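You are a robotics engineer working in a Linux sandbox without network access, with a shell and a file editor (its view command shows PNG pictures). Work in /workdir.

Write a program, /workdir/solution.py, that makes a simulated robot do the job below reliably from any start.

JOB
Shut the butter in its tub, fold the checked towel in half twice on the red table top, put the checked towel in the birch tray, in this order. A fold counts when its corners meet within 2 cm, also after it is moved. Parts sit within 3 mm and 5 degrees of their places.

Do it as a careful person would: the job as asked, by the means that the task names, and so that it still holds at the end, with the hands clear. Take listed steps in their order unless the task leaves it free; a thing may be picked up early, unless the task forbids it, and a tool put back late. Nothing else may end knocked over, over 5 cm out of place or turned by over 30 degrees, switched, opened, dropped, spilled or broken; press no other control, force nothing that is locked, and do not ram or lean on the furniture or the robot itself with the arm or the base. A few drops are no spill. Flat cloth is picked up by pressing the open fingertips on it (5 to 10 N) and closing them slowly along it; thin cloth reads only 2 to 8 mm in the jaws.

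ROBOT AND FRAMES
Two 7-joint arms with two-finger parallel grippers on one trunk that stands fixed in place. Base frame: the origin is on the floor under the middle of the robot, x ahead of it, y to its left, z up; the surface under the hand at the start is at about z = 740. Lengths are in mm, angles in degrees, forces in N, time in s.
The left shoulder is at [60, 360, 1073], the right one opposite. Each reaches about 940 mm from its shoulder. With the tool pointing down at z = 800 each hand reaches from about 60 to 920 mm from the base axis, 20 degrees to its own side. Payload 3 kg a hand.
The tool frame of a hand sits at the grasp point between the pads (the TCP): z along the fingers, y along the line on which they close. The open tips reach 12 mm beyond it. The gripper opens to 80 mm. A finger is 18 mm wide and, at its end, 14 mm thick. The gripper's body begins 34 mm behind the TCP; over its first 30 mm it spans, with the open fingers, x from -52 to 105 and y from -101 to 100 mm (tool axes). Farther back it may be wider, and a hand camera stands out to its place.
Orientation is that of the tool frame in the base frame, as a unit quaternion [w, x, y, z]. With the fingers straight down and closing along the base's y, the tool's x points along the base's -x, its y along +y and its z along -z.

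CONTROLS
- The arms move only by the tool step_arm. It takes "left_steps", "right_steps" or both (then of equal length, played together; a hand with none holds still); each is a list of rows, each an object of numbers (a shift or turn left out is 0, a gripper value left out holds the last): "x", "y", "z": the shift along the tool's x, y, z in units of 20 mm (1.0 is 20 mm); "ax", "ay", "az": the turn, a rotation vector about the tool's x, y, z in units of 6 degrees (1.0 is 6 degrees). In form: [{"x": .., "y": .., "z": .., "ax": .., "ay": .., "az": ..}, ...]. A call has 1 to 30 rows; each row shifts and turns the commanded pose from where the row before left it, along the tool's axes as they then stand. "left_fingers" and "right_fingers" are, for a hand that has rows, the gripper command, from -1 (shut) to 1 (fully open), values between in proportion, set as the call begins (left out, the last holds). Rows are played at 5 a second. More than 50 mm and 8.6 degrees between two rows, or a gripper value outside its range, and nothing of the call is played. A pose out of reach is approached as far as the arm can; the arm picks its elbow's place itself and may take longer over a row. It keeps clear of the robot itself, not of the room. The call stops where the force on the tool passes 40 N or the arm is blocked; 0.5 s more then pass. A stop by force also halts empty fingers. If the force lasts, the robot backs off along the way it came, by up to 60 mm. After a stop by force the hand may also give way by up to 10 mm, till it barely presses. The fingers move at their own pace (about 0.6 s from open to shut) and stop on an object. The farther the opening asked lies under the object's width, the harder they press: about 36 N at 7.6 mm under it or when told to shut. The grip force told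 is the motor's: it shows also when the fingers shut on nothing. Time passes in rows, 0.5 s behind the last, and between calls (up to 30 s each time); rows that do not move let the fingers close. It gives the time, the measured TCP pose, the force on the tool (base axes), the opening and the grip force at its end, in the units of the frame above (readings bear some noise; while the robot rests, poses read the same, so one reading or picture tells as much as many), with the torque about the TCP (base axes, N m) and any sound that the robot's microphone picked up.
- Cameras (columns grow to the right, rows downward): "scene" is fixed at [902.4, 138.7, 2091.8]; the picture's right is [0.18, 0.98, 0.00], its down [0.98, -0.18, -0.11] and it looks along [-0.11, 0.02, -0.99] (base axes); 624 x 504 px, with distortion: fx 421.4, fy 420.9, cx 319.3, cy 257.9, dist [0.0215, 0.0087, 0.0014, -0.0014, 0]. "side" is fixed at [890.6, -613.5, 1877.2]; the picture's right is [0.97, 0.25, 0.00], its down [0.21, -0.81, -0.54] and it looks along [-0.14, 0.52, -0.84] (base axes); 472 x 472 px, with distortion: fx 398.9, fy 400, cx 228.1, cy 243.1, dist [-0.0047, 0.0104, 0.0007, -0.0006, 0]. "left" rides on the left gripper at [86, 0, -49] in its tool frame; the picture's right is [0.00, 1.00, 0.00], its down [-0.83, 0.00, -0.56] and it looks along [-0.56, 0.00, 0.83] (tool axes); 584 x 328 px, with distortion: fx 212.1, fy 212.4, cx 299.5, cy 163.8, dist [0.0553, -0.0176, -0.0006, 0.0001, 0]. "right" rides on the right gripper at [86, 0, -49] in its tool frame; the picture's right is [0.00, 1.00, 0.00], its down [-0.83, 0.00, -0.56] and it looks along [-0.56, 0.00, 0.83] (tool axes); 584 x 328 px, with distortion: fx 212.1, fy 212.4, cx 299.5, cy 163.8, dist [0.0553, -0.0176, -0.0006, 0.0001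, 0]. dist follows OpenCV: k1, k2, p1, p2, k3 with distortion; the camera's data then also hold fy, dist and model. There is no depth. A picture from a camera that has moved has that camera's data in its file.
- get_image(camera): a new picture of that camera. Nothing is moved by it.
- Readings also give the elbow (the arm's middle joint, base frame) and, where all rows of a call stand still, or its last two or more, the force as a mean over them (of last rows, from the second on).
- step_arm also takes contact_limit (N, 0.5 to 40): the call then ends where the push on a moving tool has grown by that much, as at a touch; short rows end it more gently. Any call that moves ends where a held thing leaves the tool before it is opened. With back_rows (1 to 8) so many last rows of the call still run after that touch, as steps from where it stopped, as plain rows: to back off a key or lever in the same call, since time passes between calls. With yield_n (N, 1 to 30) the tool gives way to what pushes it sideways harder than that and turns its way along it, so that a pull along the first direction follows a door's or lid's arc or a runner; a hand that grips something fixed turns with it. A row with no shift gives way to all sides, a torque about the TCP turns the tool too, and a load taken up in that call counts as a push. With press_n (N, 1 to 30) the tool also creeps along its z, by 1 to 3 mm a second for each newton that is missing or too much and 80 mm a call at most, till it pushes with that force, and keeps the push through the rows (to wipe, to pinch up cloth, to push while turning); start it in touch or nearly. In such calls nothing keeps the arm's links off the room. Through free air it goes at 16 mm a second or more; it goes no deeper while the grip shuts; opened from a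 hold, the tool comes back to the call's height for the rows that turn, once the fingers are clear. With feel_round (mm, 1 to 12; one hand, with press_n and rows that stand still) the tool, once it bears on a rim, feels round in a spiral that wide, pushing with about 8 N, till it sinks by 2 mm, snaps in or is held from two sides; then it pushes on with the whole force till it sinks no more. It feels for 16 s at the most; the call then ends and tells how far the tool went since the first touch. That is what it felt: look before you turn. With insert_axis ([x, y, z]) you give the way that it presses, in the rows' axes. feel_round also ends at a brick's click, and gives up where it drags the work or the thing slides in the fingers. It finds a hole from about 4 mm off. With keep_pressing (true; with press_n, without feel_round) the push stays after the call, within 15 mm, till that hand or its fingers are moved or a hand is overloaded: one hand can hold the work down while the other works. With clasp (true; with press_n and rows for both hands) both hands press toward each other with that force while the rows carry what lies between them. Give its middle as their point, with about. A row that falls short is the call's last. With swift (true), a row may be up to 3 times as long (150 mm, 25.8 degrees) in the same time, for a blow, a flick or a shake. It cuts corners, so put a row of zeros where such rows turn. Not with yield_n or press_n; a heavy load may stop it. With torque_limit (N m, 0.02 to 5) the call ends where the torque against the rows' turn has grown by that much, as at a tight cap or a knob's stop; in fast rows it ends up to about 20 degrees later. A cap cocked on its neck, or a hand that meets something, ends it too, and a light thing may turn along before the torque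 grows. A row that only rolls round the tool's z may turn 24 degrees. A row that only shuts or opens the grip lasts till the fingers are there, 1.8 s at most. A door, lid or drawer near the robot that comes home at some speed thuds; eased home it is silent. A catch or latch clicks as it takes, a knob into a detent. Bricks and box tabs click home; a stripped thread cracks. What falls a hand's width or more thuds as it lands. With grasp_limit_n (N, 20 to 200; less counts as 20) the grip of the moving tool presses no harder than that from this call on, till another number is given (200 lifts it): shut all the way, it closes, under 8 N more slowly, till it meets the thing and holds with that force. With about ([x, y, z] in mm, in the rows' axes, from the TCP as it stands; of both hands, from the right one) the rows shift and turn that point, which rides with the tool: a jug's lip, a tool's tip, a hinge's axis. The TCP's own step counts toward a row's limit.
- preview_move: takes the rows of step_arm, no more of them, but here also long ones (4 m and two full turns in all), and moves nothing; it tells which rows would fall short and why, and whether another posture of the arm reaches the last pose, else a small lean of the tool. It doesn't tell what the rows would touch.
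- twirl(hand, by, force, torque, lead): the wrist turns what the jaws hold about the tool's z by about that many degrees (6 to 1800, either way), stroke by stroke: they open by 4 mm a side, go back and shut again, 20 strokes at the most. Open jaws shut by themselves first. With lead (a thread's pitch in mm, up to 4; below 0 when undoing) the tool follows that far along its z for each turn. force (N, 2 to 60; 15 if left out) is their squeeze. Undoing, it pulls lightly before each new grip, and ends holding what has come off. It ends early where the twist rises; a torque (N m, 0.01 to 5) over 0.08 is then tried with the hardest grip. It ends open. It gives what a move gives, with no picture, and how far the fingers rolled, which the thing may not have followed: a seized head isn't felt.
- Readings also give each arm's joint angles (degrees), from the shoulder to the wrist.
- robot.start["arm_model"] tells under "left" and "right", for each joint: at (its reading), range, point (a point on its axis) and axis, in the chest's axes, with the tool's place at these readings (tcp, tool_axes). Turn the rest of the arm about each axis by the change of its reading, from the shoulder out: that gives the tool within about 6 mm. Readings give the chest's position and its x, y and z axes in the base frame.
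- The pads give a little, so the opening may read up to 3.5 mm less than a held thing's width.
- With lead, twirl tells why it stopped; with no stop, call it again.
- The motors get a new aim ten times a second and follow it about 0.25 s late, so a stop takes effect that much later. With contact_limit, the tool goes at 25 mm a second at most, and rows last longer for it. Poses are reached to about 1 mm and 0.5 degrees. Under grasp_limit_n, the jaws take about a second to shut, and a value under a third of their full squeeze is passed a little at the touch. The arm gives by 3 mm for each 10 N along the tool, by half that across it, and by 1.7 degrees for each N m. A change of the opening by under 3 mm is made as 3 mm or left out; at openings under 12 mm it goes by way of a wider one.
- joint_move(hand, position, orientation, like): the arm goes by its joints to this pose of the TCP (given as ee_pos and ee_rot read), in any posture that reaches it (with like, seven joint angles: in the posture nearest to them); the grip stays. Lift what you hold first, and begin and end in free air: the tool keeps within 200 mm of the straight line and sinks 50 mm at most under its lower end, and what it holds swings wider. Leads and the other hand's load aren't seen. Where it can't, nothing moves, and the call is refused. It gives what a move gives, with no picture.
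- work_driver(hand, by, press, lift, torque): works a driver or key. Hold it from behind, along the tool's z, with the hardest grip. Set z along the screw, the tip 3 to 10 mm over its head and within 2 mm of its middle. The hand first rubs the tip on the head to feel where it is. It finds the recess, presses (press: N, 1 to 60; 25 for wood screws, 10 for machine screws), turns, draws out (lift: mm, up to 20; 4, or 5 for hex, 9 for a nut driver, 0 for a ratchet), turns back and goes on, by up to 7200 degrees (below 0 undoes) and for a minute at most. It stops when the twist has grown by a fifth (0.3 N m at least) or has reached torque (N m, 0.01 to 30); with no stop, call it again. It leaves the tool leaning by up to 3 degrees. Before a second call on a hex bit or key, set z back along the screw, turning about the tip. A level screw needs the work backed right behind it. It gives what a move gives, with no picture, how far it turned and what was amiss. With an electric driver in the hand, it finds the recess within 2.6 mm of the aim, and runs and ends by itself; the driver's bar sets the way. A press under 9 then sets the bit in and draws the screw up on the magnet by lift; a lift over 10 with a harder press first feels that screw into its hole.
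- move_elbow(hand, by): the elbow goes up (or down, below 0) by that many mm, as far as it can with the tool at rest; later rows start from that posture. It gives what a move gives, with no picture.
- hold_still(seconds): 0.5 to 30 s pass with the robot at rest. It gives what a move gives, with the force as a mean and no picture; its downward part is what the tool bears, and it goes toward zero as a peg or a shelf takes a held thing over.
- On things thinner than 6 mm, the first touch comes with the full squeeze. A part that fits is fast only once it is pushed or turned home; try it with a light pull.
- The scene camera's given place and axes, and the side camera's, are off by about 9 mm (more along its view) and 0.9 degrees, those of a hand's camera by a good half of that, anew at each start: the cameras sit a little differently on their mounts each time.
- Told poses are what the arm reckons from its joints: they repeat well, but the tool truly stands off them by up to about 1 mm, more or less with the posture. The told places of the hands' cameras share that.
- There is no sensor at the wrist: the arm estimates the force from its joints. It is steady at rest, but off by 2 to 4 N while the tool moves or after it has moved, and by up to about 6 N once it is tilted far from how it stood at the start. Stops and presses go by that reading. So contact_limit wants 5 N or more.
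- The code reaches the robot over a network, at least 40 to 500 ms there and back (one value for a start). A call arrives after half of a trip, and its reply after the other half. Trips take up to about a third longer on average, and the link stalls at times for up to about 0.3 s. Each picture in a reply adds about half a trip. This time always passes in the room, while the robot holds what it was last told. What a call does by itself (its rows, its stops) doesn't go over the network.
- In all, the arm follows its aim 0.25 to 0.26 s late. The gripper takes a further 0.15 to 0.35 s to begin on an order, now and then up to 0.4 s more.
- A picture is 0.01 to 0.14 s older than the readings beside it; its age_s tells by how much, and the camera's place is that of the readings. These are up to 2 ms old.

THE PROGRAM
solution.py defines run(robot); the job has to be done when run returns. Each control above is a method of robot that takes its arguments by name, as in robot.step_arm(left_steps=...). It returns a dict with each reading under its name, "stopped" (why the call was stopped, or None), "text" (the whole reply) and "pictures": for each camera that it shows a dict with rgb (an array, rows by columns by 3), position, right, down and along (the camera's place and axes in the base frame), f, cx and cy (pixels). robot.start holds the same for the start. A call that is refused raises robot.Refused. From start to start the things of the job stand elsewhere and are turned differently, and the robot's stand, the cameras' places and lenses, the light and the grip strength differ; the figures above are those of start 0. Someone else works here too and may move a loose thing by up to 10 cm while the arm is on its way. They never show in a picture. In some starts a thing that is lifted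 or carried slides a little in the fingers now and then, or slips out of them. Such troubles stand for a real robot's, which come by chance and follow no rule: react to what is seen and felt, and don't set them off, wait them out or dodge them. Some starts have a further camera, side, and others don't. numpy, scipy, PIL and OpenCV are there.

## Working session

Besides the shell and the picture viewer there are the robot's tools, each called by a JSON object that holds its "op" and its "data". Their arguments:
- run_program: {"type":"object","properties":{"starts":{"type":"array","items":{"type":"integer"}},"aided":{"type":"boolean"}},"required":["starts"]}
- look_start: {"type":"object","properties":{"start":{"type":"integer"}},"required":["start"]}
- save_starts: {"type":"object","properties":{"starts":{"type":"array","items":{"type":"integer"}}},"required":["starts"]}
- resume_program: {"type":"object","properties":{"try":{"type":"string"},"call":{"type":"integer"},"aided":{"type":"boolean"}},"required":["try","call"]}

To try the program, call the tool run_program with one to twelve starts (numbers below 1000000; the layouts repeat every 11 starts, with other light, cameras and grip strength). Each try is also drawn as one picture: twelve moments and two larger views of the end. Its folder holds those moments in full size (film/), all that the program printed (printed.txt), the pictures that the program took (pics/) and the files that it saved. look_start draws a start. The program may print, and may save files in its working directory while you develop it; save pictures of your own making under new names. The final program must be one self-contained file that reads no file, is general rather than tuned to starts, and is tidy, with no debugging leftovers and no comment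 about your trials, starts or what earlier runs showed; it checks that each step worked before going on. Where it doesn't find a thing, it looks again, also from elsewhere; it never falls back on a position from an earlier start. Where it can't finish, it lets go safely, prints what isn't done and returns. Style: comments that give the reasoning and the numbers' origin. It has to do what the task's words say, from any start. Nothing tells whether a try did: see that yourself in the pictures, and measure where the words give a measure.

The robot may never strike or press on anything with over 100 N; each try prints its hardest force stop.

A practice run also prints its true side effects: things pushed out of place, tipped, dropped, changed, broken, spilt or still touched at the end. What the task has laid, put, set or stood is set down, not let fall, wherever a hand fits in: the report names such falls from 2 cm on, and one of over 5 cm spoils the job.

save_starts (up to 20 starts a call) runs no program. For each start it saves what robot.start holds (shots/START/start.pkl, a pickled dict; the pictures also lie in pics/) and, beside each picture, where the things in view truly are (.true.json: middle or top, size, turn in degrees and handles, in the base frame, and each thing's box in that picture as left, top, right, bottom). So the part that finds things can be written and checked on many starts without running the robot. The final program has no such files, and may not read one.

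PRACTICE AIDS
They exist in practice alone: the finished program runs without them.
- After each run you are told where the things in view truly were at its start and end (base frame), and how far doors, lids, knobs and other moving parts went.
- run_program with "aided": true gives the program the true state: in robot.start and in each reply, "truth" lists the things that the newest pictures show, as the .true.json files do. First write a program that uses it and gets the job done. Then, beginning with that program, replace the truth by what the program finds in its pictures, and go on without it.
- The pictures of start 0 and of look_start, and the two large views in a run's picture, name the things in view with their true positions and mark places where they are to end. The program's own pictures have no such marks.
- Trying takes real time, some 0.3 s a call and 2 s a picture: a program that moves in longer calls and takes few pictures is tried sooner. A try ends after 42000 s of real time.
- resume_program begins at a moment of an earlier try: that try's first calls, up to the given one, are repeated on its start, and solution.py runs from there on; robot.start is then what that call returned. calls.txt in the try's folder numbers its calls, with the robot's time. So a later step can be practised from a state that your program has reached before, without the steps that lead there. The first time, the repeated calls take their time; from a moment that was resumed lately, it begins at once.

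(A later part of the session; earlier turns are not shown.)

```bash
cd /workdir; ls; ls dev; ls runs | tail -20; wc -l dev/p[1-4].py
```

```text
dev
dev_023
dev_027
dev_030
pics
runs
shots
solution.py
start0
cd.py
crop.py
dbg.py
e1.py
e10.py
e11.py
e12.py
e13.py
e14.py
e15.py
e16.py
e17.py
e2.py
e3.py
e4.py
e5.py
e6.py
e7.py
e8.py
e9.py
ed.py
edge_test.py
final_a.py
gs.py
gs2.py
h10.py
h12.py
lib0.py
m.png
m107.pkl
mkres.py
mont.py
mounts.pkl
off.py
p1.py
p2.py
p3.py
p4.py
sc0.png
sc12.png
sc16.png
sc4.png
sc8.png
sum.py
t1.py
t10.py
t11.py
t12.py
t13.py
t2.py
t3.py
t4.py
t5.py
t6.py
t7.py
t8.py
t9.py
tl.py
tl2.py
v1.py
vec.py
vlib.py
x1.py
x2.py
x3.py
x_askew.py
x_b.py
x_b2.py
x_b3.py
x_jam.py
033_start107
034_start107
034_start12
034_start21
034_start22
034_start25
034_start35
034_start37
034_start43
034_start47
034_start56
035_start107
036_start107
036_start12
036_start21
036_start22
036_start37
036_start43
036_start47
036_start56
  566 dev/p1.py
  153 dev/p2.py
  359 dev/p3.py
  453 dev/p4.py
 1531 total
```

```bash
cd /workdir; cat dev/p3.py
```

```text
# ---------------------------------------------------------------------------- the scene

def park(arms, *hands):
    """Lift hands out of the way, each to its own side."""
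    arms.rise(hands, CLEAR)
    arms.go({hand: [(np.array([110, 320 * SIDE[hand], LOOKOUT]), facing(-45 * SIDE[hand]))]
             for hand in hands})


def survey(arms):
    """Find the table, adjust the cameras, and move the frame to the table's near edge."""
    arms.frame = UP * TABLE_HEIGHT, np.eye(3)
    arms.mounts = dict.fromkeys(HANDS)

    def look_from(middle, x, y, z, yaw, lean):
        arms.go({hand: [(at(middle, z) + [x, side * y, 0], facing(-side * yaw, lean, -side * yaw))]
                 for hand, side in SIDE.items()}, opening=80)
        return arms.look(*HANDS)

    # The hands begin in the middle of their reach, and then try nearer and to each side.
    for middle in ((640, 0), (500, 0), (600, 200), (600, -200)):
        views = (look_from(middle, 0, 190, LOOKOUT, 0, -8)
                 + look_from(middle, 20, 200, LOOKOUT, 60, 0))
        table, bare = find_table(views)
        towel = table and find_towel(views, table, 0)
        if towel:
            break
    else:
        raise Setback("the red table top and the towel aren't to be seen")

    # The top's height is only told roughly, so it is felt.
    hand = 'left' if bare[1] > 0 else 'right'
    arms.move(hand, (at(bare, CLEAR), DOWN), (at(bare, 30), DOWN), opening=0)
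    touched = arms.move(hand, (at(bare, -30), DOWN), step=2.5, contact_limit=10)
    if touched:
        arms.stay([hand], 6, press_n=10)
        arms.frame = UP * (TABLE_HEIGHT + arms.tip(hand)[2]), np.eye(3)
    arms.rise([hand], LOOKOUT)
    if not touched:
        raise Setback("the table top can't be felt")

    # From high and low and turned all ways, so that each of the mount's six errors shows.
    middle = np.clip(towel.centre, (600, -150), (790, 150))
    pairs = [look_from(middle, *place) for place in (
        (-140, 190, LOOKOUT, 0, -8), (-80, 160, 150, 0, 0), (-60, 150, 150, 85, -10),
        (-80, 160, 150, 170, 0), (-120, 200, 180, 60, 12))]
    for hand, views in zip(HANDS, zip(*pairs)):
        arms.mounts[hand] = calibrate(views, towel)

    views = [view for pair in pairs for view in pair]
    table = find_table(views)[0] or table
    table, stray = fit_rect(views, table, table.size, 0, 'table', ['room'], 40)
    if stray > 6:
        raise Setback("the table's edges can't be made out")
    axes = turn('z', table.angle)
    centre = at(table.centre, 0) @ axes
    arms.frame = arms.frame[0] + axes[:, 0] * (centre[0] - table.size[0] / 2), axes
    return Rect(np.array([table.size[0] / 2, centre[1]]), 0.0, table.size)


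def overviews(arms):
    """Views from over each half of the table, and then from other places."""
    for x, y, yaw in ((125, 300, 0), (30, 170, 0), (230, 340, 60), (230, 200, 140)):
        arms.rise(HANDS, CLEAR)
        arms.go({hand: [(np.array([x, side * y, LOOKOUT]), facing(-side * yaw))]
                 for hand, side in SIDE.items()}, opening=80)
        for hand in HANDS:
            yield arms.look(hand)[0]


def hand_for(place):
    return 'left' if place[1] > 0 else 'right'


def pull_nearer(arms, hand, hook, z, distance):
    """Hook the shut fingers inside an open vessel, and slide it toward the shoulder."""
    _, axes = arms.reaching(hand, at(hook, z))
    end = hook + distance * unit(arms.shoulder(hand)[:2] - hook)
    arms.settle(hand, (at(hook, CLEAR), axes), opening=0)
    if not arms.lower(hand, at(hook, z), axes):
        arms.move(hand, (at(end, z), axes), (at(end + 8 * unit(hook - end), z), axes), step=8)
    arms.rise([hand], CLEAR)


# ---------------------------------------------------------------------------- butter and lid

def on_tub(thing):
    return thing.foot[2] > 35


class Dairy:
    """Puts the butter in the tub and the lid on it, with the hand on the tub's side."""

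    def __init__(self, arms, table):
        self.arms, self.table = arms, table
        self.hand = self.tub = None

    # -- looking

    def locate(self, shape, heights, free):
        """Search the table for a thing at these heights, and measure it from close above."""
        low, high = corners(self.table).min(0), corners(self.table).max(0)
        for view in overviews(self.arms):
            rough = find_round([view], shape, low, high, heights)
            if rough and rough.score > shape.sure:
                self.hand = self.hand or hand_for(rough.foot)
                thing = self.inspect(shape, rough.foot, free)
                if thing:
                    return thing
        raise Setback(f"the {shape.name} isn't to be seen")

    def inspect(self, shape, foot, free):
        """Measure a thing from beside and from above it, which gives its height too."""
        arms, hand = self.arms, self.hand
        z = max(foot[2] + 100, TUB_HEIGHT + 80 if shape is TUB else CLEAR)
        arms.rise([hand], CLEAR)
        views = []
        for aside in (-70 * SIDE[hand], 0):
            arms.move(hand, arms.reaching(hand, at(foot, z) + [0, aside, 0]), opening=66)
            views += arms.look(hand)
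        thing = find_round(views, shape, foot[:2] - 40, foot[:2] + 40, [foot[2]], free)
        # It must show at that place in both pictures, or it was moved between them.
        if thing and all(match(view, shape, thing) > shape.sure for view in views):
            return thing
        return None

    def in_hand(self, shape, depth):
        """Where a thing's foot is from the fingertips, if it is about where it should be."""
        tip = self.arms.tip(self.hand)
        foot = tip - UP * depth
        thing = find_round(self.arms.look(self.hand), shape, foot[:2] - 12, foot[:2] + 12,
                           [foot[2]], 2 if shape is BUTTER else 3)
        return thing.foot - tip if thing and thing.score > shape.sure else None

    def tub_below(self, body):
        """The tub, seen past the held thing: (radius, lowest and highest z from the tips)."""
        radius, *heights = body
        tip = self.arms.tip(self.hand)
        views = self.arms.look(self.hand)
        views[0].hide(np.array([tip + at(radius * toward(angle), z)
                                for angle in range(0, 360, 15) for z in heights]))
        for reach in (8, 130):
            tub = find_round(views, TUB._replace(face=None), tip[:2] - reach, tip[:2] + reach)
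            if tub.score > TUB.sure:
                return tub
        return None

    # -- handling

    def find_tub(self):
        """Find the open tub, and bring it nearer if the fingers would have to lean to reach it."""
        for _ in range(3):
            self.tub = ((self.tub and self.inspect(TUB, self.tub.foot, 2))
                        or self.locate(TUB, [0], 2))
            lean, heading = self.arms.lean_for(self.hand, self.tub.foot)
            if lean < MOST_LEAN:
                return
            # The shut fingers begin 15 mm clear of the wall, and stay over any butter inside.
            # A degree of lean is worth 3.6 mm of reach.
            pull_nearer(self.arms, self.hand, self.tub.foot[:2] - 15 * toward(heading),
                        TUB_FLOOR + BUTTER_HEIGHT + 4, 3.6 * lean + 20)
            self.tub = self.tub._replace(foot=at(self.arms.tip(self.hand), 0) + [22, 0, 0])
        raise Setback('the tub stands out of reach')

    def grip_axes(self, thing):
        """Fingers that lean as they must at the tub, and keep clear of it here."""
        lean, heading = self.arms.lean_for(self.hand, self.tub.foot)
        # Taken square, a thing that tips away from the robot uses up that much of the lean.
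        tipped = np.degrees(thing.axis[:2] @ toward(heading))
        lean = max(lean, self.arms.lean_for(self.hand, thing.foot)[0] + max(tipped, 0))
        yaw = heading
        if 45 < apart(thing.foot, self.tub.foot) < 120:
            yaw = wrap(bearing(self.tub.foot - thing.foot), 180)
        return facing(yaw, lean, heading)

    def reach_round(self, shape, thing, depth, axes, opening):
        """Bring the open fingers down round a thing, and see that it is still there."""
        arms, place = self.arms, thing.foot + depth * thing.axis
        arms.settle(self.hand, (place + UP * 50, axes), opening=opening)
        if arms.lower(self.hand, place, axes):
            raise Setback(f'the fingers met something on their way down to the {shape.name}')
        # An 18 mm pad still covers the middle of a thing that stands 7 mm off. On the tub the
        # lid's edge can't be told from the hoops this close, and the grip itself has to tell.
        if not on_tub(thing):
            offset = self.in_hand(shape, depth)
            if offset is None or apart(offset, (0, 0)) > 7:
                raise Setback(f"the {shape.name} isn't between the fingers")

    def take(self, name, is_held, release):
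        """Note what the hand now holds, and how to put it back where it was."""
        arms, hand = self.arms, self.hand
        place, axes = arms.pose(hand)

        def put_back():
            arms.rise([hand], place[2] + TUB_HEIGHT)
            arms.settle(hand, (at(place, arms.tip(hand)[2]), axes))
            arms.check_load()
            arms.lower(hand, place, axes)
            release()

        arms.load = Load(name, is_held, put_back)

    def bring_over_tub(self, z, axes, body, slip):
        """Carry the held thing over the tub, following the tub if that has been moved."""
        arms, hand = self.arms, self.hand
        for _ in range(4):
            arms.settle(hand, (at(self.tub.foot, z), axes), step=25)
            arms.check_load()
            tub = self.tub_below(body)
            if tub is None or arms.lean_for(hand, tub.foot)[0] > slope(-axes[:, 2]) + 3:
                self.tub = None
                raise Setback('the tub has been moved out of sight or reach')
            # Seen past the held thing it measures less well, so a small difference is no move.
            if apart(tub.foot, self.tub.foot) < 3:
                place = at(self.tub.foot - slip(), z)
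                arms.settle(hand, (place, axes))
                return place
            self.tub = tub
        raise Setback("the tub doesn't stay in its place")

    # -- the butter

    def close_on_butter(self):
        """Close in steps of 0.3 mm up to the lightest grip that holds: 20 N would break the pat.

        The jaws make no step under 3 mm, so each one is taken from 6 mm wider. Where they stall
        short of the opening asked they may press with those 20 N, so no step too many is made.
        """
        arms, hand = self.arms, self.hand
        for opening in np.arange(BUTTER_WIDTH - 0.2, BUTTER_WIDTH - 9, -0.3):
            arms.stay([hand], 1, opening + 6)
            arms.stay([hand], 3, opening)
            # Pressed in by 1.4 mm, the 50 g pat bears about 1 N, which may read as 0.6.
            pressed_in = arms.opening(hand) < BUTTER_WIDTH - 1.4
            if arms.squeeze(hand) >= (0.6 if pressed_in else 1.5):
                return
        raise Setback('the fingers found no butter')

    def holds_butter(self):
        """The grip is too light to tell by force, so the pat is looked for below the tips."""
        tip, axes = self.arms.pose(self.hand)
        side = tip + grid((15, -8), (21, 9), 4, 0) @ axes.T - UP * 6
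        free, butter = self.arms.look(self.hand)[0].sample(side, 'butter')
        return np.mean(free * butter) > 0.5

    def release_butter(self):
        """Open by 2 mm a side only, as the tub's wall is just 4 mm behind the fingers."""
        self.arms.load = None
        self.arms.stay([self.hand], 3, self.arms.opening(self.hand) + 4)
        self.arms.rise([self.hand], CLEAR, step=12)

    def butter_in_tub(self):
        """Find the tub and look into it. The pat would cover a third of its mouth."""
        self.find_tub()
        points = self.tub.foot + grid((-40, -40), (41, 41), 2.0, TUB_FLOOR + BUTTER_HEIGHT)
        inside = np.linalg.norm(points[..., :2] - self.tub.foot[:2], axis=-1) < 39
        return merged(self.arms.look(self.hand), points, 'butter')[0][inside].mean() > 0.15

    def put_butter_in_tub(self):
        arms = self.arms
        if self.butter_in_tub():
            return
        butter = self.locate(BUTTER, [6], 3)
        # Only the top 13 mm are taken, as the fingers grow too thick for the tub farther back.
        depth = BUTTER_HEIGHT - 13
        axes = self.grip_axes(butter)
        self.reach_round(BUTTER, butter, depth, axes, BUTTER_WIDTH + 18)
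        self.close_on_butter()
        self.take('butter', self.holds_butter, self.release_butter)

        z = TUB_HEIGHT + 10 + depth
        arms.rise([self.hand], z, step=15)
        arms.check_load()
        place = self.bring_over_tub(z, axes, (25, -depth - 3, 14), lambda: 0)
        # It is let go 1.5 mm over the floor, because a push from above breaks it too.
        if arms.lower(self.hand, at(place, TUB_FLOOR + 1.5 + depth), axes):
            if arms.tip(self.hand)[2] > TUB_FLOOR + 12 + depth:
                raise Setback('the butter met something on its way into the tub')
        self.release_butter()
        if not self.butter_in_tub():
            raise Setback("the butter isn't in the tub")

    # -- the lid

    def holds_lid(self):
        return abs(self.arms.opening(self.hand) - KNOB_WIDTH) < 6

    def release_lid(self):
        self.arms.load = None
        self.arms.stay([self.hand], 2, LID_OPENING)

    def press_lid(self, lid):
        """Press the lid home on both sides of its knob. True if it then lies at its seat's height.

        Caught on the rim with one side it would read 3.5 mm more, with both 7 mm. Less can only
        come of the arm's own errors, unless the fingers missed the lid.
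        """
        arms, hand = self.arms, self.hand
        arms.settle(hand, arms.reaching(hand, lid.foot + UP * (LID_DISC + 50)), opening=LID_OPENING)
        if arms.lower(hand, lid.foot + UP * (LID_DISC + 6), arms.pose(hand)[1]):
            return False
        if self.in_hand(HELD_LID, LID_DISC + 6) is None:
            raise Setback("the lid isn't under the fingers")
        arms.stay([hand], 8, press_n=15)
        height = arms.tip(hand)[2] - LID_DISC
        arms.rise([hand], CLEAR + 40)
        return -5 < height - LID_SEAT < 2

    def is_shut(self, lid):
        return abs(lid.foot[2] - LID_SEAT) < 6 and slope(lid.axis) < 7 and self.press_lid(lid)

    def find_lid(self, near=None):
        return ((near is not None and self.inspect(LID, near, 5))
                or self.locate(LID, [0, 25, LID_SEAT + 2], 5))

    def shut_tub(self):
        arms, hand = self.arms, self.hand
        lid = self.find_lid()
        if self.is_shut(lid):
            return
        if on_tub(lid):  # it lies askew, and hides the tub
            self.tub = Round(at(lid.foot, 0), UP, 0)
        elif self.tub is None:
            self.find_tub()
            lid = self.find_lid(lid.foot)
        # The knob is taken down to 6 mm over the disc, and square to the lid if that lies askew.
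        depth = LID_DISC + 6
        lid = lid if slope(lid.axis) > 4 else lid._replace(axis=UP)
        level = self.grip_axes(lid)
        self.reach_round(HELD_LID, lid, depth, swing(tilt_of(lid.axis)) @ level, LID_OPENING)
        arms.stay([hand], 4, 0)
        if not self.holds_lid():
            raise Setback("the fingers missed the lid's knob")
        self.take('lid', self.holds_lid, self.release_lid)

        z = TUB_HEIGHT + 14 + depth
        arms.rise([hand], z, step=15)
        arms.move(hand, (at(arms.tip(hand), z), level))
        place = self.bring_over_tub(z, level, (50, 4 - depth, 17 - depth),
                                    lambda: self.lid_slip(depth))
        if not arms.lower(hand, at(place, LID_SEAT + depth - 4), level):
            if not self.bears_on_tub(depth):
                raise Setback('the lid found no tub under it')
        arms.stay([hand], 5, press_n=12)
        self.release_lid()
        if not self.is_shut(self.find_lid(at(self.tub.foot, LID_SEAT))):
            raise Setback("the lid doesn't sit on the tub")

    def bears_on_tub(self, depth):
        return self.arms.tip(self.hand)[2] > LID_SEAT + depth - 2

    def lid_slip(self, depth):
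        """How far the lid has slid in the fingers; under 2 mm that can't be told from noise."""
        offset = self.in_hand(HELD_LID, depth)
        if offset is None:
            raise Setback('the lid has shifted in the fingers')
        return offset if apart(offset, (0, 0)) > 2 else 0
```

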